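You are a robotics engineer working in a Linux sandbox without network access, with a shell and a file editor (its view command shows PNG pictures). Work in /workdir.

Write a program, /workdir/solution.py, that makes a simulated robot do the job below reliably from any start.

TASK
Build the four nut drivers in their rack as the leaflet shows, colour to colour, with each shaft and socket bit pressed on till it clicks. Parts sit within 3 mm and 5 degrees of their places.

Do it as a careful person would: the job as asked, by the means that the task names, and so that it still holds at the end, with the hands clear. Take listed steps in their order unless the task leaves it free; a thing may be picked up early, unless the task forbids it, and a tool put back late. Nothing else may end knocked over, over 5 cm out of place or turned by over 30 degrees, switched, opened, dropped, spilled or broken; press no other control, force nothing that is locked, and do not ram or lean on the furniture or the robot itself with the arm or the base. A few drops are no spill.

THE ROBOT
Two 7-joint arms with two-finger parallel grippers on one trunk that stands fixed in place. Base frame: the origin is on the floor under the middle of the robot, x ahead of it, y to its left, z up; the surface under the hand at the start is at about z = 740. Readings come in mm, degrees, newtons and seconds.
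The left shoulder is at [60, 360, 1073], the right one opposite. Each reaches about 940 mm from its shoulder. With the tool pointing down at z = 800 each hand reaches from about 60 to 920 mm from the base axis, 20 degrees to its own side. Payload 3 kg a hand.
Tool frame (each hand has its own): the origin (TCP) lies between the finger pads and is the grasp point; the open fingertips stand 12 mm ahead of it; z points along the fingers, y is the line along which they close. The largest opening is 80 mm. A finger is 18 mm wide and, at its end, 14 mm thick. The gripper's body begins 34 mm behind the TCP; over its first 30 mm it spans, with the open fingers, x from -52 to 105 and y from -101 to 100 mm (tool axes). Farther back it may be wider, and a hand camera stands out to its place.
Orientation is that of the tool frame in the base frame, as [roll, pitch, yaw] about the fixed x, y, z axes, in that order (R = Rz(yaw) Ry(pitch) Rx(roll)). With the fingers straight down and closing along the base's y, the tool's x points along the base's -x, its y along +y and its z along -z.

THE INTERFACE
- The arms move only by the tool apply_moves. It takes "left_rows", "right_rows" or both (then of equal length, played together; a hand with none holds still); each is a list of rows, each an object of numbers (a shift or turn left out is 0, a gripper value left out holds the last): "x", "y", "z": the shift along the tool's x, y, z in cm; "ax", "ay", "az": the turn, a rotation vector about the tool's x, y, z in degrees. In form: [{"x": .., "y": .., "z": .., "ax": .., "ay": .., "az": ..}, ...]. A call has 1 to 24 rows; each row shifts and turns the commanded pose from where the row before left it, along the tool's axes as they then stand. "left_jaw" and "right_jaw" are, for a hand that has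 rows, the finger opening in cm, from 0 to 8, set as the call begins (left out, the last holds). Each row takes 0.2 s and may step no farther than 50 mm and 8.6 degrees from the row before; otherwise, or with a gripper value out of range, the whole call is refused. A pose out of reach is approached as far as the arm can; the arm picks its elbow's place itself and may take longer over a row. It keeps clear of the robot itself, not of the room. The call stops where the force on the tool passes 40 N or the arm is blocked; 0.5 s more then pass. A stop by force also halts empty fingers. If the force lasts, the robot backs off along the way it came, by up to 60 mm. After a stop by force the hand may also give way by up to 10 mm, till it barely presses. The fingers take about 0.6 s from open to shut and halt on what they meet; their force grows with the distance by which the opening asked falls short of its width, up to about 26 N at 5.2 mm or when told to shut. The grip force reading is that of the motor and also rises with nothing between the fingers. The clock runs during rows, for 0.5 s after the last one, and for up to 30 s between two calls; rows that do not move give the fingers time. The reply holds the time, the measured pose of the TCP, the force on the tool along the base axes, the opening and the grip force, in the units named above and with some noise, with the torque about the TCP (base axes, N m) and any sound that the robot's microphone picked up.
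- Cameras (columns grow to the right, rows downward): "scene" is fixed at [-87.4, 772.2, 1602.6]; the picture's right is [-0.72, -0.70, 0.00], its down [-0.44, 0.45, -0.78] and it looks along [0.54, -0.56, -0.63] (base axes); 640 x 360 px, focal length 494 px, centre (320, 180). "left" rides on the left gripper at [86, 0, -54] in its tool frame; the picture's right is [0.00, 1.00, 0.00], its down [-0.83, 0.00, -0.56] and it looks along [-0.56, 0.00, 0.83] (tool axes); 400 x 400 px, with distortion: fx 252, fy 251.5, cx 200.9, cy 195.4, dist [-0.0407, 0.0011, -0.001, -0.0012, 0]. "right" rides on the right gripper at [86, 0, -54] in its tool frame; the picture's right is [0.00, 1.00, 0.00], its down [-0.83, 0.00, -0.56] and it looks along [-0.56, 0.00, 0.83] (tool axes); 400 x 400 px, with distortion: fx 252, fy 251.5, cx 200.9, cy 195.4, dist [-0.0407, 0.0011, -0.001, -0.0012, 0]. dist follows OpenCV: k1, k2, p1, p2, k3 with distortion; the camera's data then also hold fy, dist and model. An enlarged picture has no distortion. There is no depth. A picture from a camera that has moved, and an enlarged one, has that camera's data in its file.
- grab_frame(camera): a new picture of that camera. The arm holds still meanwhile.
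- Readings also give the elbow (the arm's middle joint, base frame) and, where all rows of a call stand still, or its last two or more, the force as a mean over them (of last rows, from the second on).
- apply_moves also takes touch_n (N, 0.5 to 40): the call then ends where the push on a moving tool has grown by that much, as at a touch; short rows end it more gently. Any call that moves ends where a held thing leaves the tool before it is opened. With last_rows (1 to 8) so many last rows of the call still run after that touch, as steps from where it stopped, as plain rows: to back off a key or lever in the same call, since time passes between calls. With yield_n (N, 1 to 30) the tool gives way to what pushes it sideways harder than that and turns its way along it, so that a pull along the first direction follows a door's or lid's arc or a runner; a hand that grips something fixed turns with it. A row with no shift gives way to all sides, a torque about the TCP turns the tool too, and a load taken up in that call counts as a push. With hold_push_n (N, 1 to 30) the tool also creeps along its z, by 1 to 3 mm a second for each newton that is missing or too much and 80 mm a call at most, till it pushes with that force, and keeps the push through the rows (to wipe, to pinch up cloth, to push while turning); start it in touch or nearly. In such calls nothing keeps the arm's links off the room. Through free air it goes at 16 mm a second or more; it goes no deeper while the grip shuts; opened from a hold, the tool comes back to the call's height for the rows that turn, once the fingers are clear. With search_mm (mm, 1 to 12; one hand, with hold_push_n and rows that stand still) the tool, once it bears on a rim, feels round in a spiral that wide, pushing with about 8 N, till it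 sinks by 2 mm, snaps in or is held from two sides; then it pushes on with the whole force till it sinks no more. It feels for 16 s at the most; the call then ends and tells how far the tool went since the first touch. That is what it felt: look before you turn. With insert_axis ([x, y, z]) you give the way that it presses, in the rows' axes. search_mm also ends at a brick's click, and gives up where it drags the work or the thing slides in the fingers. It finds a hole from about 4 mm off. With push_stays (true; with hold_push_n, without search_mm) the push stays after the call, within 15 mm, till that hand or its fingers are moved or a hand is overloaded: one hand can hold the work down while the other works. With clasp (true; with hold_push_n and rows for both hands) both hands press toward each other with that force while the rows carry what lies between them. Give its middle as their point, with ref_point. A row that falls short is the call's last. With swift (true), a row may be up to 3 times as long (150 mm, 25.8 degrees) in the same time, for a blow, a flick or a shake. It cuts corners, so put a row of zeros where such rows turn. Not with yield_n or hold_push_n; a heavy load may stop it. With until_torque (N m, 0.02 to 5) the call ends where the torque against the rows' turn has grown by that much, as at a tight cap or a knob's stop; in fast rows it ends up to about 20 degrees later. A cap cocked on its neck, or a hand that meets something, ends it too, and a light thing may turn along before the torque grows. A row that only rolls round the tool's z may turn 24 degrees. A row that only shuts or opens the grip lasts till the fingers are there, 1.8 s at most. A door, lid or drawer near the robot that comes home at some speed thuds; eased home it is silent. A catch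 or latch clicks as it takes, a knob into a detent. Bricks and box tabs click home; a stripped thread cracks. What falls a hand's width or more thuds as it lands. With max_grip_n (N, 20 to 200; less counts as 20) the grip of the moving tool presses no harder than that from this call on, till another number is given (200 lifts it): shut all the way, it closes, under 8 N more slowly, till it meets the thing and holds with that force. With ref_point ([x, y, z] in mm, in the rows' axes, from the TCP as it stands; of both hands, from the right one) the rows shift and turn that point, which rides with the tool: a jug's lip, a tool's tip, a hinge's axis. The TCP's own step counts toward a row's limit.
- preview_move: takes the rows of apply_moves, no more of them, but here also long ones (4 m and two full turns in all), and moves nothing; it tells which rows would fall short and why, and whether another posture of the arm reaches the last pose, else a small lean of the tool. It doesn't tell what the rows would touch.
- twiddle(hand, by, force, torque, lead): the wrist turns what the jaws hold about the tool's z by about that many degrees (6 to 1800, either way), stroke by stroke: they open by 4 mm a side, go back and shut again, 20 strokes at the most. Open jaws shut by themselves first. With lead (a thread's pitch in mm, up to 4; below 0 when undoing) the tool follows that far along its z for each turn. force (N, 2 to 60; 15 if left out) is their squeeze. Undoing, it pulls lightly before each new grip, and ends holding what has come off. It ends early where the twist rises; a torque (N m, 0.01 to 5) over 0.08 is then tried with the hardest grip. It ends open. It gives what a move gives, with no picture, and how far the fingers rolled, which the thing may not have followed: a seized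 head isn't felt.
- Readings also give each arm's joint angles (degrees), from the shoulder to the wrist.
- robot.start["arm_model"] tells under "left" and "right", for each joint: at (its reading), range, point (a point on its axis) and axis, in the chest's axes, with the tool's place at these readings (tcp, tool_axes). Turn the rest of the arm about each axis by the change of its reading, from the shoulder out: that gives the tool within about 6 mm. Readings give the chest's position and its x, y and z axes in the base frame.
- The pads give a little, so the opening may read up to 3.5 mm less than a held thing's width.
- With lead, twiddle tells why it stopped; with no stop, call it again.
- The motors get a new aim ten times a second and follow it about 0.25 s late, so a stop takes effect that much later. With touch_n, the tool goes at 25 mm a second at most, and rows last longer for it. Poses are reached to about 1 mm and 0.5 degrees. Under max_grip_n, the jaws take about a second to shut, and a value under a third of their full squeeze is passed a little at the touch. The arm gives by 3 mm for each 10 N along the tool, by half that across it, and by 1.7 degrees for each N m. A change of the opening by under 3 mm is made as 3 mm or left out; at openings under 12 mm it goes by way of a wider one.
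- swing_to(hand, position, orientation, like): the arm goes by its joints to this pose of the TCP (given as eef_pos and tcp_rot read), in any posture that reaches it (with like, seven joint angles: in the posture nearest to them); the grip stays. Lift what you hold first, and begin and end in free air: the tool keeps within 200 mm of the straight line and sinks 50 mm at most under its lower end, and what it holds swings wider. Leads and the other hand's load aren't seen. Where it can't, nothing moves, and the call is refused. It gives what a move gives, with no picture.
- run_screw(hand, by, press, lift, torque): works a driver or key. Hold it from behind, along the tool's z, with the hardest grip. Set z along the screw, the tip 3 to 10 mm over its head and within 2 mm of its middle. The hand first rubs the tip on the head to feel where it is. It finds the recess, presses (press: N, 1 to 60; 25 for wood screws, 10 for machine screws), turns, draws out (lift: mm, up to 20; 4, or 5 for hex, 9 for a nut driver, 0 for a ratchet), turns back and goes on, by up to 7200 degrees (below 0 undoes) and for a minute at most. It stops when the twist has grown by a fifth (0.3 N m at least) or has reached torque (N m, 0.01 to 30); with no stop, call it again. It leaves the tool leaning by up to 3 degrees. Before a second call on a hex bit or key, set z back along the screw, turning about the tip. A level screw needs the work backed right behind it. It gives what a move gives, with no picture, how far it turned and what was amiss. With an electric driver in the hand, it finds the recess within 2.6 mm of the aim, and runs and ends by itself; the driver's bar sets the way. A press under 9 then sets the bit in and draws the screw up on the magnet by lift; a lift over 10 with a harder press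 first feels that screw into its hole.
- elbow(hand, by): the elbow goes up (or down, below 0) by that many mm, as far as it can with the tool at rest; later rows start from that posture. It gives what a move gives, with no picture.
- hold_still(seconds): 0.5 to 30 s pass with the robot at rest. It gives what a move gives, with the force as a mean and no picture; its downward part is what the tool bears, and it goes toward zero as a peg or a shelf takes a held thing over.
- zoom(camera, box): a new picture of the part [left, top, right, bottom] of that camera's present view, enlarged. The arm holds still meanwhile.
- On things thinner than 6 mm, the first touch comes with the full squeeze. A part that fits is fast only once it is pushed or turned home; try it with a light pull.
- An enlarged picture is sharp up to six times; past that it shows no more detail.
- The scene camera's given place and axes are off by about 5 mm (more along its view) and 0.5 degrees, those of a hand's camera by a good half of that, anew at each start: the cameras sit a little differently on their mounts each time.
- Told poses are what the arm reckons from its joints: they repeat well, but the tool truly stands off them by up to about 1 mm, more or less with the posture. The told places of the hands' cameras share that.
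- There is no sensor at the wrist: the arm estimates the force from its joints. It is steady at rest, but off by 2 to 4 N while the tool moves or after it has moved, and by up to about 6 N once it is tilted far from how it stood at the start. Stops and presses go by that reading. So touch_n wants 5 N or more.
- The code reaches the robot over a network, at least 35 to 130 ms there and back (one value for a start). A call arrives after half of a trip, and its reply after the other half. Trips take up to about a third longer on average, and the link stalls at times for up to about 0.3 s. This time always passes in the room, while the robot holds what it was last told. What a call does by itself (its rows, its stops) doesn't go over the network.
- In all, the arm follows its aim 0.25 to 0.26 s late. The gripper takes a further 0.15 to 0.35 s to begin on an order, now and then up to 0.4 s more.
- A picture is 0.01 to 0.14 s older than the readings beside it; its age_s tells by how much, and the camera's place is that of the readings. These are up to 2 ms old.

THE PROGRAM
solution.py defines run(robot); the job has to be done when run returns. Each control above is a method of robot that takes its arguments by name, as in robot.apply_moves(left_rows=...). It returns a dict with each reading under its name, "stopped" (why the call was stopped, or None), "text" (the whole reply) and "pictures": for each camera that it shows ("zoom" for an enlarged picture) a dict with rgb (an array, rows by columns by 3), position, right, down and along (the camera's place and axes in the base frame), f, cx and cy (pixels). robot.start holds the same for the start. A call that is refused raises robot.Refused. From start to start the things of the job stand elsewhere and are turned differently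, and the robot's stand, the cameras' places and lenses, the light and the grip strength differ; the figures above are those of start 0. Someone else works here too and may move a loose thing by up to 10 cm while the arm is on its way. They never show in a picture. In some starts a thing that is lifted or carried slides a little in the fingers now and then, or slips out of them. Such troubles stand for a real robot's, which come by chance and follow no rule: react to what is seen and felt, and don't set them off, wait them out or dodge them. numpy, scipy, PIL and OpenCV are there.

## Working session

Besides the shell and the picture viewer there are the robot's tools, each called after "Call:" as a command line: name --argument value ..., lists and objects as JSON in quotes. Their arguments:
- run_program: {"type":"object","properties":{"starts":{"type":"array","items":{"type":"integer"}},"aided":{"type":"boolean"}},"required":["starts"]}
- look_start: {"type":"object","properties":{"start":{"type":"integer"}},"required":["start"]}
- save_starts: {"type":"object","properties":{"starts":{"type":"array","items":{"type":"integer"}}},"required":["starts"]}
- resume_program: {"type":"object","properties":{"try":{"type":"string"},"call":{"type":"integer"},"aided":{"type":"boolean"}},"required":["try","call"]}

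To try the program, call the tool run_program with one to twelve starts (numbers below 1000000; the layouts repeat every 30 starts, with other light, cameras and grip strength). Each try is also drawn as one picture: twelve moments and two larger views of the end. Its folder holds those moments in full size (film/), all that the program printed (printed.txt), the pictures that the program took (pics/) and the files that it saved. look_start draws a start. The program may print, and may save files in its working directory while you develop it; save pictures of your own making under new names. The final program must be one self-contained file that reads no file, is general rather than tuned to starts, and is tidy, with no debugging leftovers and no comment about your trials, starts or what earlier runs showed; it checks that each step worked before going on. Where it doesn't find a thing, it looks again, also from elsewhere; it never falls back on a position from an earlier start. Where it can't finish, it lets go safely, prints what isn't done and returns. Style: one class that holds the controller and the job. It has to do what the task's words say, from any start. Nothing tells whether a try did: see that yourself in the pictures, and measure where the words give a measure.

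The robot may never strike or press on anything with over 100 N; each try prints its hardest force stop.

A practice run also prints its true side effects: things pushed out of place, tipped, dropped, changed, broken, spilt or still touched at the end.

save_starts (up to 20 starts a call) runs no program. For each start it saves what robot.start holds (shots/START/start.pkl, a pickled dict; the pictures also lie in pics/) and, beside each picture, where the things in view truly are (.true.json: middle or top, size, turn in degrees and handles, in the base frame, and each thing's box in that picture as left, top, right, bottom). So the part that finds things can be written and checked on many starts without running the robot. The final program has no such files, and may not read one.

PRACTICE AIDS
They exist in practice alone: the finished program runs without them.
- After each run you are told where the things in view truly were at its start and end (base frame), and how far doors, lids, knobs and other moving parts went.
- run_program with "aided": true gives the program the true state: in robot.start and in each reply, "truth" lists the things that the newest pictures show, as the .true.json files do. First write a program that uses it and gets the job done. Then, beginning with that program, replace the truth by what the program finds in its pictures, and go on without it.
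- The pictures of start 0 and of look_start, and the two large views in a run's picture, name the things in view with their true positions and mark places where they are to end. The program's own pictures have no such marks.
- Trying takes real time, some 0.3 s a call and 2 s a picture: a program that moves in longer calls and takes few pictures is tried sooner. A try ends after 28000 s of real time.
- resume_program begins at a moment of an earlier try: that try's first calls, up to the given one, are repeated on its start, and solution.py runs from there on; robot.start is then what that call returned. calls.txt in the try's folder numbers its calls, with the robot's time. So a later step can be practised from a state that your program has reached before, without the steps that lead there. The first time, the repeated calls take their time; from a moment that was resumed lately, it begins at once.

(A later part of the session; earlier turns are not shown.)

```bash
cd /workdir; export OMP_NUM_THREADS=1; python sm.py 35.161 200 420 | cut -c1-220 | head -220
```

```text
#202 v47 t320 compare: <green handle held [497.0 -101.9 846.1] ax [-0.0 0. 1.] m [np.float64(0.6), np.float64(0.9)]> <dark rack [494.8 -102.4 794.8] ax [-0. -0. 1.] m [np.float64(0.8), np.float64(0.6)]> [[0.0 -0. 0.5] [-
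#202 v47 t320 grip: [0.4 0.4 80.4] [0.4 0. 80.7] [0. -0.0 -1.] [-1.6 -0.0 -0.1]
#206 v47 t328 touch -0.0: left [495.3 -103.4 842.3] [-179.5 -0.1 135.0] F [3.1 0.6 2.9] w 25.6 STOP18
#210 v48 t331 sits: <green handle [494.0 -101.1 802.7] ax [-0.0 -0.0 1.] m [np.float64(0.9)]> [-2.1 1.4 -0.2] [0.9 0.5] TRUE [495.0, -102.0, 808.0] tilt 0 err [-1.0 0.7 -0.2]
#210 v48 t331 plan: <red handle loose [473.5 -345.2 761.9] ax [1. 0.0 -0.] m [np.float64(0.7)]> right True 1.4 ([487.5 -345.1 763.9] [180. -0.1 -179.6]) 38.0 55.0 [55. 0. 2.] TRUE [480.0, -345.0, 762.0] tilt 90 err [-1.4
#215 v49 t341 refit: <red handle loose [475.9 -345.4 761.7] ax [1. 0.0 -0.0] m [np.float64(0.8)]> ([432.5 -345.5 762.0] [179.6 -89.9 0.8]) TRUE [480.0, -345.0, 762.0] tilt 90 err [0.9 -0.3 -0.2]
#215 v49 t341 refit: <red handle loose [475.9 -345.4 761.7] ax [1. 0.0 -0.0] m [np.float64(0.8)]> ([435.0 -345.5 762.] [179.6 -89.9 0.8]) TRUE [480.0, -345.0, 762.0] tilt 90 err [0.9 -0.3 -0.3]
#218 v49 t345 grip: right [489.8 -345.5 763.4] [179.8 -0.3 -179.7] F [0.8 1.5 1.6] w 24.8
#220 v49 t347 meeting: [([468.4 -309.6 884.] [-180. 75. -90.])] -6.2
#229 v50 t361 slid: <red handle held [467.9 -312.0 870.3] ax [0. 0.2 0.9] m [np.float64(0.8)]> 0 0.8 TRUE [469.0, -310.0, 874.0] tilt 15 err [-1.0 -0.7 1.1]
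#230 v51 t361 offered: <red handle held [467.6 -310.9 870.4] ax [0. 0.2 0.9] m [np.float64(0.7), np.float64(0.7)]> [-0.4 0.3 1.7] [-1. -0. -0.0] [-0.6 0.9 1.5] TRUE [469.0, -310.0, 874.0] tilt 15 err [-1.3 0.3 1.3]
#233 v51 t367 grip: left [468.6 -302.5 907.3] [-165.6 -0.3 179.8] F [2.1 1.2 1.6] w 24.9
#241 v0 t380 STOPPED: swing_to stopped (left hand): the held thing left the tool; the commanded pose is now the measured one [0.6, 1.6, 1.4] [1.5, 3.5, 1.8]
#241 v51 t380 swing (IK diff [4. 13. 2. -15. -2. -1. 21.] late 0.5): left [440.6 -80.4 980.0] [-176.2 3.5 149.2] F [0.6 1.6 1.4] w 0.0 thud stopped (left hand): the held thing left the tool; the commanded pose
#241 v51 t380 SETBACK: build it slipped out of the fingers
#245 v52 t387 strays: <red handle unseen [440.6 -80.4 740.] ax [1. 0. 0.] m [np.float64(0.7), np.float64(0.7)]> [[0.8 [450.4 -109.6 757.]] [0.6 [497.0 -118.8 757.]]] TRUE [440.0, -107.0, 795.0] tilt 0 err [5.6 26.6 -55.]
#255 v56 t398 identify: <red handle [440.1 -109.1 801.4] ax [0.0 -0.0 -1.] m [np.float64(0.6), np.float64(0.5)]> [[b 0.3] [b 0.3] [s 0.4] [h 0.5]] -0.8 TRUE [440.0, -107.0, 795.0] tilt 0 err [0.3 -2.2 1.4]
#255 v56 t398 found: <red handle [439.7 -108.8 800.] ax [0. -0. -1.] m [np.float64(0.5), np.float64(0.4)]> TRUE [440.0, -107.0, 795.0] tilt 0 err [-0.2 -1.8 -0.]
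#255 v56 t398 plan: <red handle loose [439.7 -108.8 800.] ax [0. -0. -1.] m [np.float64(0.7), np.float64(0.7)]> left True 1.6 ([439.7 -108.8 833.] [-180. 0. 180.]) 38.0 8 [0. 0. -8.] TRUE [440.0, -107.0, 795.0] tilt 0 er
#260 v57 t410 refit: <red handle loose [438.7 -107.6 799.9] ax [0. -0.0 -1.] m [np.float64(0.6)]> ([439.7 -108.8 841.] [-180. 0. -177.9]) TRUE [440.0, -107.0, 795.0] tilt 0 err [-1.2 -0.7 -0.0]
#264 v57 t415 grip: left [438.7 -106.9 832.7] [-179.4 0.1 -179.9] F [2.8 0.7 2.0] w 25.0 thud
#266 v57 t417 meeting: [([519.9 -9.9 979.] [-180. 88. 110.])] -14.3
#274 v58 t432 slid: <red handle held [532.0 -40.1 977.5] ax [0.3 -0.9 -0.0] m [np.float64(0.6)]> 13.2 0.8 TRUE [534.0, -44.0, 978.0] tilt 88 err [-0.2 -0.8 -0.6]
#275 v59 t432 offered: <red handle held [536.6 -52.9 979.8] ax [0.3 -0.9 -0.0] m [np.float64(0.7), np.float64(0.4)]> [-2.4 -0.1 0.2] [-0.0 0. 1.] [-2.5 0.3 4.0] TRUE [534.0, -45.0, 978.0] tilt 88 err [4.3 -12.6 1.7]
#278 v59 t437 grip: right [553.0 -90.9 975.1] [88.6 -0.6 -159.8] F [0.0 1.2 2.2] w 24.5 thud
#289 v59 t456 observer: ([495.6 171.5 881.4] [179.7 36. 89.8]) 0
#290 v60 t456 slid: <red handle held [495.3 25.3 866.2] ax [0. 0. 1.] m [np.float64(0.7), np.float64(0.4)]> -17.5 0.7 TRUE [493.0, 25.0, 856.0] tilt 179 err [2.3 0.3 15.2]
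#293 v62 t457 compare: <red handle held [490.7 26.6 849.7] ax [0.0 0.0 1.] m [np.float64(0.1), np.float64(0.5)]> <dark rack [493.6 26.6 794.9] ax [0. -0. 1.] m [np.float64(0.4), np.float64(0.6)]> [[0.0 -0.0 0.0] [-0.0 0.
#293 v62 t457 grip: [2.5 4.0 94.9] [-0.0 0. 98.6] [-0.0 -0. -1.] [-1.7 1.0 -0.0]
#300 v62 t467 touch 0.9: right [498.2 25.7 857.8] [179.9 0.6 -135.0] F [2.3 0.5 0.5] w 24.5 STOP17
#304 v63 t470 sits: <red handle [493.4 24.3 801.6] ax [-0. 0.0 1.] m [np.float64(0.5)]> [-1.8 -1.7 -1.3] [0.5 0.3] TRUE [494.0, 26.0, 808.0] tilt 180 err [-0.5 -1.5 -1.3]
#304 v63 t470 plan: <yellow shaft loose [369.9 -9.1 799.] ax [0. -0. 1.] m []> right True 2.4 ([369.9 -9.1 816.] [180. 0. -60.]) 23.8 64 [0. 0. 64.] TRUE [370.0, -10.0, 800.0] tilt 0 err [-0.0 0.8 0.]
#309 v64 t495 refit: <yellow shaft loose [368.7 -8.8 798.9] ax [-0. -0. 1.] m [np.float64(0.9)]> ([369.9 -9.1 752.] [0. 0. -0.3]) TRUE [370.0, -10.0, 800.0] tilt 0 err [-1.2 1.1 -0.0]
#312 v64 t502 grip: right [368.9 -8.5 815.6] [-180.0 0.2 -59.9] F [0.2 0.3 1.1] w 11.0
#318 v64 t511 observer: ([458.1 103.1 940.7] [179.9 36. 105.2]) 0
#319 v65 t511 slid: <yellow shaft held [496.0 -38.4 930.9] ax [-0. 0. 1.] m [np.float64(0.9)]> 0 0.9 TRUE [494.0, -39.0, 932.0] tilt 0 err [2.0 0.6 -0.0]
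#322 v67 t512 compare: <yellow shaft held [495.8 -38.7 911.2] ax [-0. -0. 1.] m [np.float64(0.8), np.float64(0.6)]> <yellow handle [495.1 -37.3 802.8] ax [0.0 0.0 1.] m [np.float64(0.8), np.float64(0.7)]> [[0.0 0.0 0.1] 
#322 v67 t512 grip: [1.0 -0.0 63.4] [0.4 -0. 63.6] [0. -0. -1.] [-0.3 1.2 -0.2]
#325 v67 t520 touch 1.6: right [496.6 -35.8 886.8] [179.9 -0.2 -134.9] F [1.6 0.1 0.4] w 11.0 STOP17
#326 v67 t521 press -0.8: right [498.8 -35.2 884.4] [-180.0 0.3 -134.8] F [0.6 -0.9 21.4] w 11.1 snap
#327 v67 t522 eased -0.7: right [496.4 -35.9 884.5] [179.9 0.0 -134.8] F [2.6 -1.0 2.5] w 11.1 snap
#331 v68 t525 sits: <yellow shaft [493.6 -39.0 867.5] ax [-0. 0. 1.] m [np.float64(0.7)]> [-2.2 -0.7 -1.4] [0.7 0.1] TRUE [494.0, -38.0, 870.0] tilt 0 err [-0.3 -1.0 -1.4]
#331 v68 t525 plan: <green shaft loose [370.7 140.8 799.] ax [0. -0. 1.] m []> right True 1.7 ([370.7 140.8 816.] [180. 0. 60.]) 23.8 64 [0. 0. 64.] TRUE [370.0, 140.0, 800.0] tilt 0 err [0.7 0.8 0.]
#337 v69 t537 refit: <green shaft loose [368.6 138.7 798.9] ax [-0. 0. 1.] m [np.float64(0.9)]> ([370.7 140.8 752.] [0. 0. -0.3]) TRUE [370.0, 140.0, 800.0] tilt 0 err [-1.3 -1.2 -0.0]
#340 v69 t543 grip: right [368.3 139.1 815.7] [179.9 0.1 60.3] F [1.3 0.4 0.7] w 11.1 snap
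#347 v69 t556 observer: ([458.9 37.7 940.6] [179.9 35.7 105.1]) 0
#348 v70 t556 slid: <green shaft held [496.3 -102.1 931.3] ax [0. 0. 1.] m [np.float64(0.9)]> 0 0.9 TRUE [495.0, -102.0, 931.0] tilt 0 err [1.3 -0.1 1.3]
#351 v72 t558 compare: <green shaft held [496.1 -102.1 910.] ax [-0. 0. 1.] m [np.float64(0.7), np.float64(0.8)]> <green handle [494.8 -101.7 802.9] ax [0.0 -0. 1.] m [np.float64(0.8), np.float64(0.7)]> [[0.0 -0.1 0.0] [
#351 v72 t558 grip: [0.2 0.2 64.7] [-0.0 0. 63.7] [0. 0. -1.] [-1.4 0.7 -0.0]
#355 v72 t565 touch 1.6: right [496.1 -101.1 888.3] [-180.0 -0.1 -134.9] F [0.6 -1.0 2.1] w 11.1 STOP17
#356 v72 t567 press -2.5: right [497.4 -100.7 884.2] [-179.8 0.4 -134.9] F [0.1 0.0 20.2] w 11.1 snap
#357 v72 t568 eased -2.2: right [495.4 -101.6 884.5] [180.0 0.0 -134.9] F [1.6 0.7 0.8] w 11.1 snap
#361 v73 t571 sits: <green shaft [493.7 -103.7 867.7] ax [0.0 0. 1.] m [np.float64(0.9)]> [-3.1 -1.4 -1.2] [0.9 0.1] TRUE [494.0, -102.0, 870.0] tilt 0 err [-0.2 -1.7 -1.2]
#361 v73 t571 plan: <red shaft loose [370.5 90.8 799.] ax [0. -0. 1.] m []> right True 1.9 ([370.5 90.8 816.] [180. 0. 60.]) 23.8 64 [0. 0. 64.] TRUE [370.0, 90.0, 800.0] tilt 0 err [0.5 0.8 0.]
#367 v74 t582 refit: <red shaft loose [368.3 88.8 798.9] ax [0. 0. 1.] m [np.float64(0.9)]> ([370.5 90.8 752.] [0. 0. -0.3]) TRUE [370.0, 90.0, 800.0] tilt 0 err [-1.6 -1.1 -0.0]
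#370 v74 t588 grip: right [368.4 89.1 815.7] [180.0 -0.1 60.0] F [2.3 0.3 1.3] w 11.1 snap
#377 v74 t602 observer: ([495.5 171.5 940.9] [-179.8 35.8 90.1]) 0
#378 v75 t602 slid: <red shaft held [495.2 25.6 931.1] ax [0. -0. 1.] m [np.float64(0.9)]> -2.1 0.7 TRUE [494.0, 26.0, 932.0] tilt 1 err [1.2 -0.3 0.1]
#381 v77 t603 compare: <red shaft held [494.6 25.9 913.9] ax [-0. -0.0 1.] m [np.float64(0.7), np.float64(0.8)]> <red handle [494.1 25.0 802.7] ax [0.0 0.0 1.] m [np.float64(0.5), np.float64(0.5)]> [[-0.0 0.1 0.1] [0.1 0
#381 v77 t603 grip: [-0.5 0.8 62.7] [-0.4 0. 65.8] [0.0 -0. -1.] [-0.9 -0.3 -0.2]
#387 v77 t609 touch 33.1: right [495.4 24.7 917.6] [-180.0 -0.5 -135.1] F [0.7 -0.9 -0.3] w 11.1 STOP6
#389 v78 t610 slid: <red shaft held [494.5 25.3 906.7] ax [-0. -0. 1.] m [np.float64(0.7), np.float64(0.8)]> 0 0.8 TRUE [494.0, 25.0, 907.0] tilt 1 err [0.5 0.3 0.7]
#392 v80 t611 compare: <red shaft held [494.3 24.8 910.4] ax [-0.0 -0.0 1.] m [np.float64(0.6), np.float64(0.8)]> <red handle [494.3 24.4 802.7] ax [0.0 0.0 1.] m [np.float64(0.5), np.float64(0.5)]> [[0.1 -0.1 0.1] [0.1 
#392 v80 t611 grip: [-0.3 0.6 63.1] [-0.5 0.8 62.7] [0.0 0. -1.] [-0.8 -0.7 -0.3]
#394 v80 t614 touch 32.7: right [495.8 25.4 917.6] [-179.9 -1.1 -134.6] F [1.4 0.0 0.6] w 11.1 STOP7
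#396 v81 t615 slid: <red shaft held [494.1 24.0 907.0] ax [-0. 0. 1.] m [np.float64(0.6), np.float64(0.8)]> 0 0.8 TRUE [494.0, 24.0, 908.0] tilt 1 err [0.1 0.0 0.0]
#399 v83 t616 compare: <red shaft held [494.2 24.1 911.0] ax [-0. -0. 1.] m [np.float64(0.7), np.float64(0.8)]> <red handle [494.2 25.0 802.8] ax [0.0 0.0 1.] m [np.float64(0.5), np.float64(0.5)]> [[0.0 -0.0 0.1] [0.2 0.
#399 v83 t616 grip: [-0.7 0.6 62.8] [-0.3 0.6 63.1] [0.0 0. -1.] [-0.9 -0.2 -0.1]
#405 v83 t622 touch 32.8: right [496.0 25.1 917.5] [179.9 -1.6 -135.1] F [1.6 0.5 -0.4] w 11.1 STOP7
#406 v83 t623 SETBACK: build it does not go in
#411 v83 t632 observer: ([495.4 170.8 940.9] [179.9 35.9 90.]) 0
#412 v84 t632 slid: <red shaft held [495.4 25.3 931.1] ax [0. -0. 1.] m [np.float64(0.7), np.float64(0.8)]> 0 0.8 TRUE [495.0, 25.0, 932.0] tilt 2 err [0.4 0.3 0.1]
#415 v86 t634 compare: <red shaft held [495.1 25.3 911.1] ax [-0. -0. 1.] m [np.float64(0.6), np.float64(0.8)]> <red handle [494.9 24.7 802.7] ax [0. 0.0 1.] m [np.float64(0.5), np.float64(0.5)]> [[0.1 -0.1 0.1] [-0.1 1.
#415 v86 t634 grip: [-0.6 0.7 62.5] [-0.7 0.6 62.8] [0.0 0. -1.] [-0.4 -0.5 -0.2]
#418 v86 t637 touch 33.3: right [496.7 25.8 917.6] [179.9 -1.3 -135.1] F [-0.3 -0.2 0.8] w 11.1 STOP5
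#420 v87 t638 slid: <red shaft held [495.1 25.3 906.4] ax [-0. -0. 1.] m [np.float64(0.6), np.float64(0.8)]> 0 0.7 TRUE [495.0, 25.0, 907.0] tilt 2 err [0.1 0.3 0.4]
```

```bash
cd /workdir; wc -l src/*.py; cat src/g_job.py
```

```text
   208 src/a_geom.py
   379 src/b_vision.py
    59 src/c_arm.py
   217 src/d_base.py
   142 src/e_room.py
   302 src/f_find.py
   625 src/g_job.py
  1932 total

    # ------------------------------------------------------------ taking a part and laying it down

    @staticmethod
    def grasps(part, direct, pitches):
        """Ways to grip a resting part, as arrays: the tool's pose, which way and how far it may stay back from there,
        the merit, the height gripped, the width there, and the width that the fingers have to straddle.

        A direct grip leads on to the part's place: it is at the top, or leaves the top free for the other hand."""
        size, axis, thick = SIZES[part.kind], part.pose[1][:, 2], thickness(part)
        if abs(axis[2]) > .7:
            leeway = ([0], [0]) if direct else (pitches, (0, -3, 3, -6, 6, -10, 10))
            heading, pitch, aside = grid(range(0, 360, 15), *leeway)
            square, lower = frame(-np.sign(axis[2]) * axis, EY) @ turn(EZ, heading), 5 * (abs(pitch) > 40)
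            height = size.top_grip - lower if axis[2] > 0 else size.length - size.top_grip - 3 + lower
            merit = np.where(abs(aside) < abs(turn(EY, pitch)[:, 0]) @ (9, 0, 12) - 2.9, 0, -np.inf)
            slack, width, span = 0, thick, thick
        else:
            down, heights = unit(axis * axis[2] - EZ), size.side_grips if direct else size.any_grips
            skews = [0] if direct else [0, -15, 15, -30, 30] + [-45, 45, -58, 58, -74, 74, 90] * (part.kind == 'bit')
            roll, pitch, skew, flip, height = grid(range(-20, 21, 10), (0, -10, -20) if direct else pitches, skews,
                                                   [0] if direct else [0, 180], heights)
            square = frame(down, np.cross(axis, down)) @ turn(EX, roll) @ turn(EZ, skew + flip)
            cosine, sine = abs(turn(EZ, skew)[:, 0, :2].T)
            off, endwise = height - heights[0], sine > .6
            merit = -abs(roll) / 8 - 12 * sine * cosine - sine - abs(off) * (8 + 40 * sine * cosine) / size.length
            slack = 8.9 if direct else abs(turn(EY, pitch)[:, 2]) @ (9, 0, 12) - 3.1
            # A bit may also be gripped by its ends or askew by their rims, and then a little beside its middle.
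            aside, height, width = off / 2 * endwise, height - off * endwise, np.where(sine > .8, size.length, thick)
            span = np.where(endwise, size.length * sine + thick * cosine, (thick + 18 * sine) / (cosine + 1e-6))
        R, values = square @ turn(EY, pitch), (slack, merit - abs(pitch) / 8 - abs(aside) / 3, height, width, span)
        poses = to_world(part.pose, np.outer(height, EZ)) + aside[:, None] * square[..., 0], R
        return poses, -(R if direct else square)[..., 2], *np.broadcast_arrays(*values)

    def plan(self, part, direct, finished=False, pitches=USUAL_PITCHES):
        """The best grasp of a resting part that a hand can make without touching anything else, or None."""
        room = np.concatenate([self.ground(), self.things([part], finished)])
        low = tops(room) < middle(part)[2]
        poses, *values = self.grasps(part, direct, pitches)
        which, gap = np.arange(len(poses[0])).repeat(3), np.tile((6, 4, 2.5), len(poses[0]))
        poses, (up, slack, worth, height, width, span) = some(poses, which), (value[which] for value in values)
        opening = span + 2 * gap
        tips = np.concatenate([gripper_boxes(opening)[:, :2], gripper_boxes(width)[:, :2]], 2)
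        closing = np.stack([tips.min(2), tips.max(2)], 2)
        # The fingertips go as far past the part's axis as what lies under them allows.
        back, deep = np.minimum(2., slack), np.ones(len(slack), bool)
        while deep.any():
            trial = some(shifted(poses, back[:, None] * up), deep)
            deep[deep] = clearance(solids(trial, closing[deep]), room[low], 2) < 1.35
            back += .5 * deep
            deep &= back <= slack
        poses, gaps = shifted(poses, back[:, None] * up), np.where((back <= slack) & np.isfinite(worth), 12., 0)
        swept = solids(poses, gripper_boxes(opening) - [HOVER * EZ, 0 * EZ])
        checks = (solids(poses, closing), room[~low], 4), (swept[:, :2], room[~low], 1), (swept[:, 2:], room, 1)
        for sets, others, factor in checks:
            gaps[gaps > 2] = np.minimum(gaps[gaps > 2], factor * clearance(sets[gaps > 2], others, 12))
        worth = (worth - (6 - gap) ** 2 / 3 + 5 * np.log(np.maximum(gaps, 1) / 12) - back / 3
                 - angle(poses[1][..., 2], -EZ) / 12)
        for p, R in self.misgrips:
            worth -= 8 * (np.linalg.norm(poses[0] - p, axis=1) < 6) * (abs(poses[1][..., 1] @ R[:, 1]) > .98)
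        best, upright = None, part.pose[1][2, 2] > .7
        for hand in SIDE:
            stretch = np.linalg.norm(poses[0] - self.chain[hand].points[0], axis=1)
            merit = np.where(gaps > 2, worth - stretch / 150, -np.inf)
            if direct:
                merit += self.docking(hand if upright else OTHER[hand], part)[1]
            for by in (0, HOVER):
                merit = self.ease(hand, backed(poses, by), merit, np.concatenate([room, self.parked(OTHER[hand])]), 200)
            k = merit.argmax()
            if merit[k] > (best.merit if best else -np.inf):
                best = SimpleNamespace(merit=merit[k], hand=hand, grip=compose(inverse(some(poses, k)), part.pose),
                                       opening=opening[k], height=height[k])
        if best or direct or finished or pitches is ALL_PITCHES:
            return best
        return self.plan(part, False, pitches=ALL_PITCHES)

    def pick(self, part, direct):
        """Grips a part and lifts it; returns the hand."""
        for _ in range(3):
            plan = self.plan(part, direct)
            if not plan:
                raise Setback('no hand gets at it')
            hand, before = plan.hand, middle(part)
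            self.log('plan', part, hand, direct, plan.merit, compose(part.pose, inverse(plan.grip)), plan.opening, plan.height, plan.grip[0])
            self.park(OTHER[hand])
            self.travel(hand, backed(compose(part.pose, inverse(plan.grip)), HOVER))
            self.jaws(hand, plan.opening)
            self.confirm(part, hand)
            if np.linalg.norm(middle(part) - before) < 4:
                break
        grasp = compose(part.pose, inverse(plan.grip))
        self.settle(hand, backed(grasp, 20 + SIZES[part.kind].length - plan.height if part.pose[1][2, 2] > .7 else 24))
        self.misgrips.append(grasp)
        part.state = 'unseen'
        self.reach_for(hand, grasp)
        self.grip(hand, part, plan.height)
        self.misgrips.pop()
        self.held[hand].chances *= direct
        self.lift(hand)
        return hand

    def lift(self, hand):
        """Raises a part that has just been gripped: straight up or back along the fingers, whichever is clearer."""
        p, R = self.aim[hand]
        steps = np.linspace(HOVER / 15, HOVER, 15)[:, None]

        def room_for(way):
            poses = p + steps * way, np.tile(R, (len(steps), 1, 1))
            return clearance(self.hand_solids(hand, poses), self.things(), 4).sum()

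        way = max((EZ, unit(EZ - R[:, 2]), -R[:, 2]), key=room_for)
        self.move(hand, (p + 12 * way, R), step=6)
        self.move(hand, (p + HOVER * way, R), step=20)

    def confirm(self, part, hand):
        """Makes sure that a part still rests where it is thought to, as far as a hand can see that.

        A part that a search has found again on the very spot where it was missed is taken to be there."""
        axis, play = part.pose[1][:, 2], 12 if self.on_seat(part) else .6 * SIZES[part.kind].length
        view, before, fits = self.close_up(hand, ends(part), 15 + .3 * SIZES[part.kind].length), part.pose, {}
        if len(outline(part, view, self.standing())[0]) < 12:
            return
        for reach in [0] + [play] * bool(abs(axis[2]) < .1 or self.on_seat(part)):
            if reach:
                slide(part, view, reach, self.standing(), axis)
            if self.refit(part, view, 12):
                fits[quality(part) + .03 * bool(reach)] = part.pose
            part.pose = before
        if fits:
            part.pose = fits[max(fits)]
        elif np.linalg.norm(middle(part) - part.missed_at) > 4:
            part.state, part.missed_at = 'unseen', middle(part)
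            raise Setback('it is not where it was')

    def reach_for(self, hand, grasp):
        """The last stretch to a grasp, ending at any touch."""
        for _ in range(2):
            if not self.drive(hand, grasp, step=3, touch_n=8) or np.linalg.norm(self.pose(hand)[0] - grasp[0]) < 1.5:
                return
            self.say(hand, 'touched')
            self.draw_back(hand, 6)
        self.mistrust(grasp[0])
        raise Setback('the fingers met something')

    def mistrust(self, point):
        """Has the parts that lie round a point looked for afresh."""
        for part in self.standing():
            if abs(part.pose[1][2, 2]) < .5 and np.linalg.norm(middle(part) - point) < 110:
                part.state = 'unseen'

    def grip(self, hand, part, height):
        """Shuts the fingers on a part, which they centre and square up; a bit caught by its ends stays as it lay."""
        opening, thick, length = self.width(hand), thickness(part), SIZES[part.kind].length
        self.jaws(hand, 0)
        self.say(hand, 'grip')
        pose, width = self.pose(hand), self.width(hand)
        axis = part.pose[1][:, 2] @ pose[1]
        if abs(axis[1]) < .9 and thick - 4 < width < thick + 1.5:
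            axis = unit(axis * (1, 0, 1))
        elif not (abs(axis[1]) > .6 and length - 4 < width < np.hypot(length, thick) + 1.5):
            self.jaws(hand, opening)
            raise Setback('the fingers missed it')
        base = to_local(pose, to_world(part.pose, height * EZ)) * (1, 0, 1) - height * axis
        # A shaft gets a second chance to go in, because it cannot be stood on the board to be gripped afresh.
        chances = 2 if part.kind == 'shaft' else 1
        self.held[hand] = SimpleNamespace(part=part, grip=(base, frame(axis, EY + EZ)), chances=chances)
        part.state, part.home = 'held', False

    def release(self, hand):
        """Lets go of what a hand holds, and draws the hand back."""
        self.held[hand] = None
        self.jaws(hand, self.width(hand) + 10)
        self.draw_back(hand, HOVER)

    def resting_places(self, hand):
        """The best poses for setting a held part down on the board, such that it can then be taken directly."""
        hold = self.held[hand]
        part, size, axis = hold.part, SIZES[hold.part.kind], hold.grip[1][:, 2]
        x, y, heading = grid(range(-100, -19, 16), range(-290, 291, 20), (0, 30, -30, 90, -90))
        spots, spin = to_world(self.board, np.column_stack([x, y, 0 * x])), self.board[1] @ turn(EZ, heading)
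        standing = abs(axis[2]) > .7
        R = spin @ (DOWN @ frame(np.sign(axis[2]) * axis, EY).T if standing else frame(EX, -EZ) @ frame(axis, EZ).T)
        rise = (size.length if standing else thickness(part)) / 2
        poses = spots + rise * EZ - R @ to_world(hold.grip, size.length / 2 * EZ), R
        aside = spin[..., 0] * (size.length / 2 - size.side_grips[0])
        again = spots + (2 * rise * EZ if standing else 15 * EZ - aside), spin @ DOWN
        gaps = np.minimum(clearance(self.hand_solids(hand, poses, 50), self.things(), 20),
                          clearance(solids(again, gripper_boxes(40)), self.things([part], True), 20))
        merit = np.where(gaps > 4, gaps / 2 - abs(heading) / 30 - np.hypot(x + 50, y) / 60, -np.inf)
        room = np.concatenate([self.ground(), self.things()])
        upright = standing and axis[2] < 0
        fetch = [self.ease(taker, again, merit, room, 200) + self.docking(taker if upright else OTHER[taker], part)[1]
                 for taker in SIDE]
        merit, places = self.ease(hand, poses, np.max(fetch + [merit - 100], 0), self.room(hand), 300), []
        while len(places) < 10 and np.isfinite(merit).any():
            k = merit.argmax()
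            merit[(np.hypot(x - x[k], y - y[k]) < 45) & (heading == heading[k])] = -np.inf
            part.pose = compose(some(poses, k), hold.grip)
            places.append((not self.plan(part, True, part.kind == 'bit'), len(places), k))
        return [some(poses, k) for *_, k in sorted(places)]

    def put_down(self, hand):
        """Sets a held part down on a free spot of the board; if the fingers stand out below it, they touch first."""
        hold = self.held[hand]
        part = hold.part
        self.park(OTHER[hand])
        pose = self.travel(hand, *[shifted(place, 30 * EZ) for place in self.resting_places(hand)])
        level = compose(pose, hold.grip)[0][2] - 30
        self.check_grip(hand)
        pose = shifted(pose, EZ * (level - compose(pose, hold.grip)[0][2]))
        gap = clearance(solids(pose, gripper_boxes(self.width(hand)))[None], self.ground())[0]
        pose = shifted(pose, -EZ * min(0, gap))
        self.log('put down', pose)
        if self.drive(hand, shifted(pose, 5 * EZ), step=4, touch_n=10):
            self.mistrust(pose[0])
        self.drive(hand, shifted(pose, -2 * EZ), step=1, touch_n=6)
        self.say(hand, 'down')
        base, R = compose((self.pose(hand)[0], pose[1]), hold.grip)
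        part.pose, part.state = (np.array([*base[:2], level]), R), 'loose'
        self.release(hand)
        self.confirm(part, hand)

    def plan_shove(self, part):
        """The best way to push a lying part by one end into the open, or None: the hand, its pose at that end,
        the direction along the part, and the push from there."""
        room, length = np.concatenate([self.ground(), self.things([part])]), SIZES[part.kind].length
        end, aside, veer, stroke, yaw, pitch = grid((-1, 1), (0, -6, 6, -9, 9), (0, -12, 12, -25, 25), (40, 85, 130),
                                                    (0, 180), range(-36, 37, 6))
        centre, along = ends(part).mean(0), np.outer(end, unit(part.pose[1][:, 2] * (1, 1, 0)))
        floor, push = self.floor(centre), (turn(EZ, veer) @ along[..., None])[..., 0] * stroke[:, None]
        rise = floor - centre[2] + 2.2 + 9 * abs(np.sin(np.radians(pitch)))
        tips = centre - along * (length / 2 + 14) + aside[:, None] * np.cross(EZ, along) + np.outer(rise, EZ)
        touch = backed((tips, frame(-EZ, along) @ turn(EZ, yaw) @ turn(EY, pitch)), 12)
        start, walls = shifted(touch, -12 * along), room[tops(room) > floor + 2]
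        body = part.pose[0], frame(part.pose[1][:, 2], EZ)
        core = rods(*ends(part), .7 * part.shape[1, 1])
        gaps = np.where(clearance(solids(shifted(touch, 5 * along), gripper_boxes(0)[:2]), core) < -1, 12., 0)
        before = min(0, clearance(solids(body, bounds(part.shape))[None], walls)[0])
        stages = [share * push for share in np.linspace(0, 1, 7)]
        for stage in stages:
            gaps[clearance(solids(shifted(body, stage), bounds(part.shape)), walls) < before - 1.5] = 0
< truncated lines 250-341 >
...ip(giver), self.close_up(OTHER[giver], ends(part), 18)]
        told = views[1].eye
        align(views[1], part, 6, self.standing())
        part.doubt = pose[1], (2, .6, 2), (.5, 4, .5)
        fit([part], views, self.standing())
        self.log('offered', part, compose(inverse(pose), part.pose)[0] - hold.grip[0], compose(inverse(pose), part.pose)[1][:, 2], views[1].fitted_eye - told)
        if quality(part) < .25:
            raise self.lost_chance(giver, 'it does not show between the fingers')
        hold.grip = compose(inverse(pose), part.pose)
        part.pose = shifted(part.pose, told - views[1].fitted_eye)

    def hand_over(self, giver):
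        """Passes a part to the other hand, which takes it by its top; returns that hand."""
        taker, hold = OTHER[giver], self.held[giver]
        part, size = hold.part, SIZES[hold.part.kind]
        opening = thickness(part) + 13
        self.park(taker)
        self.travel(giver, *self.meeting(giver, opening))
        pose = self.pose(giver)
        part.pose = compose(pose, hold.grip)

        def grasp(side):
            axis = part.pose[1][:, 2]
            return to_world(part.pose, size.top_grip * EZ), frame(-axis, side * np.cross(axis, pose[1][:, 1]))

        side = max((1, -1), key=lambda side: postures(self.chain[taker], some(grasp(side), None))[1][0])
        self.jaws(taker, opening)
        self.travel(taker, backed(grasp(side), HOVER + size.length - size.top_grip))
        self.look_at_offer(giver)
        self.settle(taker, backed(grasp(side), 16 + size.length - size.top_grip))
        self.reach_for(taker, grasp(side))
        self.grip(taker, part, size.top_grip)
        self.release(giver)
        return taker

    # ------------------------------------------------------------ putting a part in

    def porch(self, part):
        """The point before a part's place by way of which it comes, so as not to be carried along over the rack."""
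        return self.seat(part) - 75 * self.rack[1][:, 0]

    def docking(self, hand, part):
        """The best way to turn a hand that puts a part in from above, and its merit."""
        heading, stack = np.arange(-180, 180, 15), [self.parts[kind, part.colour] for kind in KINDS]
        poses = np.tile(self.seat(part) + SIZES[part.kind].top_grip * EZ, (len(heading), 1)), turn(EZ, heading) @ DOWN
        gaps = clearance(solids(poses, gripper_boxes(thickness(part) + 12)), self.things(stack), 12)
        merit = np.where(gaps > 3, gaps / 2 - abs(heading + 45 * SIDE[hand]) / 15, -np.inf)
        for height in (0, SIZES[part.kind].depth + 30):
            merit = self.ease(hand, shifted(poses, height * EZ), merit, self.ground())
        return poses[1][merit.argmax()], merit.max()

    def target(self, part):
        """What a part goes into, as a thing to fit, and the middle of its mouth in that thing's frame."""
        if part.kind == 'handle':
            mouth, doubt = np.array([0, HOLE_Y[part.colour], RACK_TOP]), (np.eye(3), (2, 2, .2), (.05, .05, .05))
            return model('rack', 'dark', self.rack, doubt, holes=[mouth[1]], pivot=mouth), mouth
        kind, doubt = 'handle' if part.kind == 'shaft' else 'driver', (np.eye(3), (2, 2, .5), (1.5, 1.5, .1))
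        thing = model(kind, part.colour, self.parts['handle', part.colour].pose, doubt)
        return thing, thing.shape[-1, 0] * EZ

    def observe(self, hand, point):
        """Takes the other camera to where it sees a point under a hand from the side; returns the hands that see it."""
        (p, R), observer = self.pose(hand), OTHER[hand]
        column = solids((p, np.eye(3)), [((-95, -95, 20), (95, 95, 200))])
        poses = self.vantage(observer, point, (18, 26, 35, 45), (260, 300, 350),
                             lambda sight: 12 * np.minimum(abs(sight @ R[:, 1]), .85) + 4 * SIDE[hand] * sight[:, 1],
                             (36, 24, 10), np.concatenate([self.room(observer), column]))
        self.jaws(observer, 80)
        arrived = self.attempt(self.travel, observer, *poses)
        self.log('observer', self.pose(observer), 0 if arrived else np.inf)
        return [hand, observer] if arrived else [hand]

    def compare(self, part, hands):
        """Looks at a held part and what it goes into, and places both; returns where the part's base belongs."""
        target, mouth = self.target(part)
        below = {'handle': 0, 'shaft': 30, 'bit': 80}[part.kind]
        points = np.vstack([ends(part), to_world(target.pose, [mouth, mouth - below * EZ])])
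        views = [self.close_up(hand, points, 20) for hand in hands]
        others = [other for other in self.standing() if other.colour != part.colour]
        slide(target, views[0], 7, others + [part], ways=LEVEL)
        slide(part, views[0], 7, others + [target])
        for view in views[1:]:
            align(view, target, 7, others + [part])
            slide(part, view, 7, others + [target])
        fit([part, target], views, others)
        self.log('compare', part, target, [v.fitted_eye - v.eye for v in views])
        if quality(target) < .35:
            raise self.lost_chance(hands[0], 'its place does not look as it should')
        if quality(part) < .3:
            raise self.lost_chance(hands[0], 'it does not show between the fingers')
        return to_world(target.pose, mouth - SIZES[part.kind].depth * EZ)

    def lost_chance(self, hand, why):
        self.held[hand].chances -= 1
        self.in_doubt = True
        return Setback(why)

    def insert(self, hand):
        """Puts an upright part in its place, lets go and checks that it sits."""
        hold = self.held[hand]
        part, depth = hold.part, SIZES[hold.part.kind].depth
        R, seat = self.docking(hand, part)[0], self.seat(part)

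        def over(height):
            """The tool's pose that holds the part upright, so high over its seat."""
            axis = R @ hold.grip[1][:, 2]
            upright = turn(np.cross(axis, EZ), angle(axis, EZ)) @ R
            return seat + height * EZ - upright @ hold.grip[0], upright

        self.park(OTHER[hand])
        way, mouth = (self.pose(hand)[0] - seat) * (1, 1, 0), seat + depth * EZ
        lane = rods(mouth + 40 * EZ, mouth + 41 * EZ + way, 25)
        straight = part.kind == 'handle' and clearance(lane[None], self.things())[0] > 0
        if np.linalg.norm(way) > 40 and not straight:
            self.travel(hand, shifted(over(depth + 30), self.porch(part) - seat), over(depth + 30))
        self.travel(hand, over(depth + 30))
        hands = self.observe(hand, mouth)
        for highest in (depth + .3, depth + 3, depth + 3):
            self.check_grip(hand)
            self.move(hand, over(depth + 10), step=8)
            pose = self.pose(hand)
            part.pose, part.doubt = compose(pose, hold.grip), (pose[1], (1.5, .4, 1.5), (.3, 1, .3))
            seat = self.compare(part, hands)
            self.log('grip', compose(inverse(pose), part.pose)[0], hold.grip[0], compose(inverse(pose), part.pose)[1][:, 2], seat - self.seat(part))
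            hold.grip = compose(inverse(pose), part.pose)
            self.settle(hand, over(depth + 2.5), .35)
            if self.press(hand, over, min(highest, 22)):
                break
            self.move(hand, shifted(self.aim[hand], EZ * (over(depth + 6)[0] - self.aim[hand][0])), step=5)
        else:
            raise self.lost_chance(hand, 'it does not go in')
        part.home = True
        self.mark_seated(part)
        self.release(hand)
        if not self.sits(part, hands[::-1]):
            part.state = 'unseen'
            raise Setback('it does not sit')

    def press(self, hand, over, highest):
        """Lowers a part into its place and presses it home; tells whether it got there.

        A part that touches above the highest height stands on the rim, and is not pressed."""
        part = self.held[hand].part
        depth, self.sounds = SIZES[part.kind].depth, ''

        def height():
            return self.pose(hand)[0][2] - over(0)[0][2]

        if not self.drive(hand, over(depth - 4), step=1, touch_n=6):
            self.drive(hand, over(-5), step=1 if part.kind == 'bit' else 2, touch_n=8)
        self.say(hand, 'touch %.1f' % height())
        if part.kind == 'handle':
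            return height() < 3
        if 'snap' not in self.sounds and not -2.5 < height() < highest:
            return False
        if part.kind == 'bit':
            # The square hole takes the drive once in every quarter turn.
            limits, wrist = self.chain[hand].limits[6], self.joints(hand)[0, 6]
            spins = turn(EZ, np.sign(wrist - limits.mean()) * np.arange(4, 25, 4))
            for _ in range(5):
                if height() < 4:
                    break
                (p, R), base = self.aim[hand], to_world(self.aim[hand], self.held[hand].grip[0])
                self.drive(hand, *[(base + spin @ (p - base), spin @ R) for spin in spins], hold_push_n=13)
                self.say(hand, 'turn %.1f' % height())
        for force in (22, 30):
            if (2 if 'snap' in self.sounds else -3) < height() < depth * .6:
                self.drive(hand, pause=6, hold_push_n=force)
                self.say(hand, 'press %.1f' % height())
        self.drive(hand, self.pose(hand))
        self.say(hand, 'eased %.1f' % height())
        return 'snap' in self.sounds

    # ------------------------------------------------------------ the job

    def holder(self):
        return next((hand for hand in SIDE if self.held[hand]), None)

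    def move_aside(self, part):
        self.empty_hands()
        if self.plan(part, False):
            self.put_down(self.pick(part, False))
        else:
            self.shove(part)

    def build(self, part):
        """Brings a part to its place from whatever state it is in."""
        if self.holder() and not (part.state == 'held' and self.held[self.holder()].chances):
            spare = self.held[self.holder()].part
            self.empty_hands()
            spare.state = 'unseen'
            self.find_lost()
        if part.state == 'loose' and not self.plan(part, True):
            self.move_aside(part)
        if part.state == 'loose':
            self.pick(part, True)
        if part.state == 'held':
            hand = self.holder()
            self.insert(hand if self.held[hand].grip[1][2, 2] < -.8 else self.hand_over(hand))

    def back_off(self):
        """Draws the hands away from whatever they are near, empty ones first."""
        for hand in sorted(SIDE, key=lambda hand: bool(self.held[hand])):
            if clearance(self.hand_solids(hand, self.pose(hand))[None], self.room(hand))[0] < 12:
                self.draw_back(hand, HOVER)

    def attempt(self, step, *arguments):
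        """Runs a step; tells whether it worked. If not, says why and gets the hands clear."""
        try:
            step(*arguments)
            return True
        except Exception as why:
            self.log('SETBACK', step.__name__, why, '' if isinstance(why, Setback) else 'Error ' + traceback.format_exc())
            about = [f' with the {c} {k}' for (k, c), part in self.parts.items() if arguments and arguments[0] is part]
            print(f'Setback{"".join(about)}: {why}.')
        if step != self.back_off:
            self.attempt(self.back_off)
        return False

    def find_lost(self):
        """With empty hands, looks afresh at the rack if that is in doubt, and for each part that is lost."""
        if self.holder():
            return
        if self.in_doubt:
            self.attempt(self.review)
        for part in self.parts.values():
            if part.state == 'unseen' and part.searches < 3:
                self.attempt(self.search, part)

    def review(self):
        """Looks afresh where the rack stands, and whether all that was put in still sits."""
        self.in_doubt = False
        self.find_rack()
        for part in self.inspect([part for part in self.parts.values() if part.state == 'seated']):
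            part.state = 'unseen'

    def empty_hands(self):
        if self.holder():
            self.put_down(self.holder())

    def free_bits(self):
        """Lays out afresh each bit that the finished drivers would shut in."""
        for _, colour in itertools.product(range(2), COLOURS):
            self.find_lost()
            bit = self.parts['bit', colour]
            if bit.state == 'loose' and not self.plan(bit, True, True):
                now, later = (self.plan(bit, False, finished) for finished in (False, True))
                if not later or now and now.merit > later.merit + 3:
                    self.attempt(self.move_aside, bit)

    def assemble(self):
        """Puts in all the handles, then all the shafts, then all the bits, as far as they are not in yet."""
        for level, kind in enumerate(KINDS):
            if kind != 'bit':
                self.free_bits()
            # Handles are taken from left to right, which lets each be carried low; the rest go in from the middle out.
            colours = sorted(COLOURS, key=lambda colour: -CRADLE_Y[colour] * (kind == 'handle'))
            for tries, colour in itertools.product((7, 3), colours):
                part, below = self.parts[kind, colour], [self.parts[lower, colour] for lower in KINDS[:level]]
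                part.refusals = 0
                for _ in range(tries):
                    self.find_lost()
                    ready = all(lower.state == 'seated' for lower in below)
                    if ready and part.state in ('loose', 'held') and part.refusals < 2:
                        self.attempt(self.build, part)
        self.attempt(self.empty_hands)

    def let_go(self, hand):
        """The last way to empty a hand: straight down till the part or the fingers rest on something, then open."""
        part, (p, R) = self.held[hand].part, self.aim[hand]
        self.drive(hand, (p * (1, 1, 0) + TABLE * EZ, R), step=5, touch_n=8)
        part.pose, part.state = compose(self.pose(hand), self.held[hand].grip), 'unseen'
        self.release(hand)

    def missing(self):
        return [f'the {colour} {kind}' for (kind, colour), part in self.parts.items() if part.state != 'seated']

    def work(self):
        """Does the whole job, ends with empty hands well clear of it, and says what is not done."""
        if any(self.attempt(self.survey) for _ in range(3)):
            for _ in range(3):
                before = self.missing()
                self.assemble()
                self.attempt(self.review)
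                if self.missing() in ([], before):
                    break
        for hand in SIDE:
            if self.held[hand]:
                self.attempt(self.let_go, hand)
        for hand in SIDE:
            self.attempt(self.park, hand)
        missing = ', '.join(self.missing())
        print(f'Not in place: {missing}.' if missing else 'All four nut drivers are built in their rack.')
```

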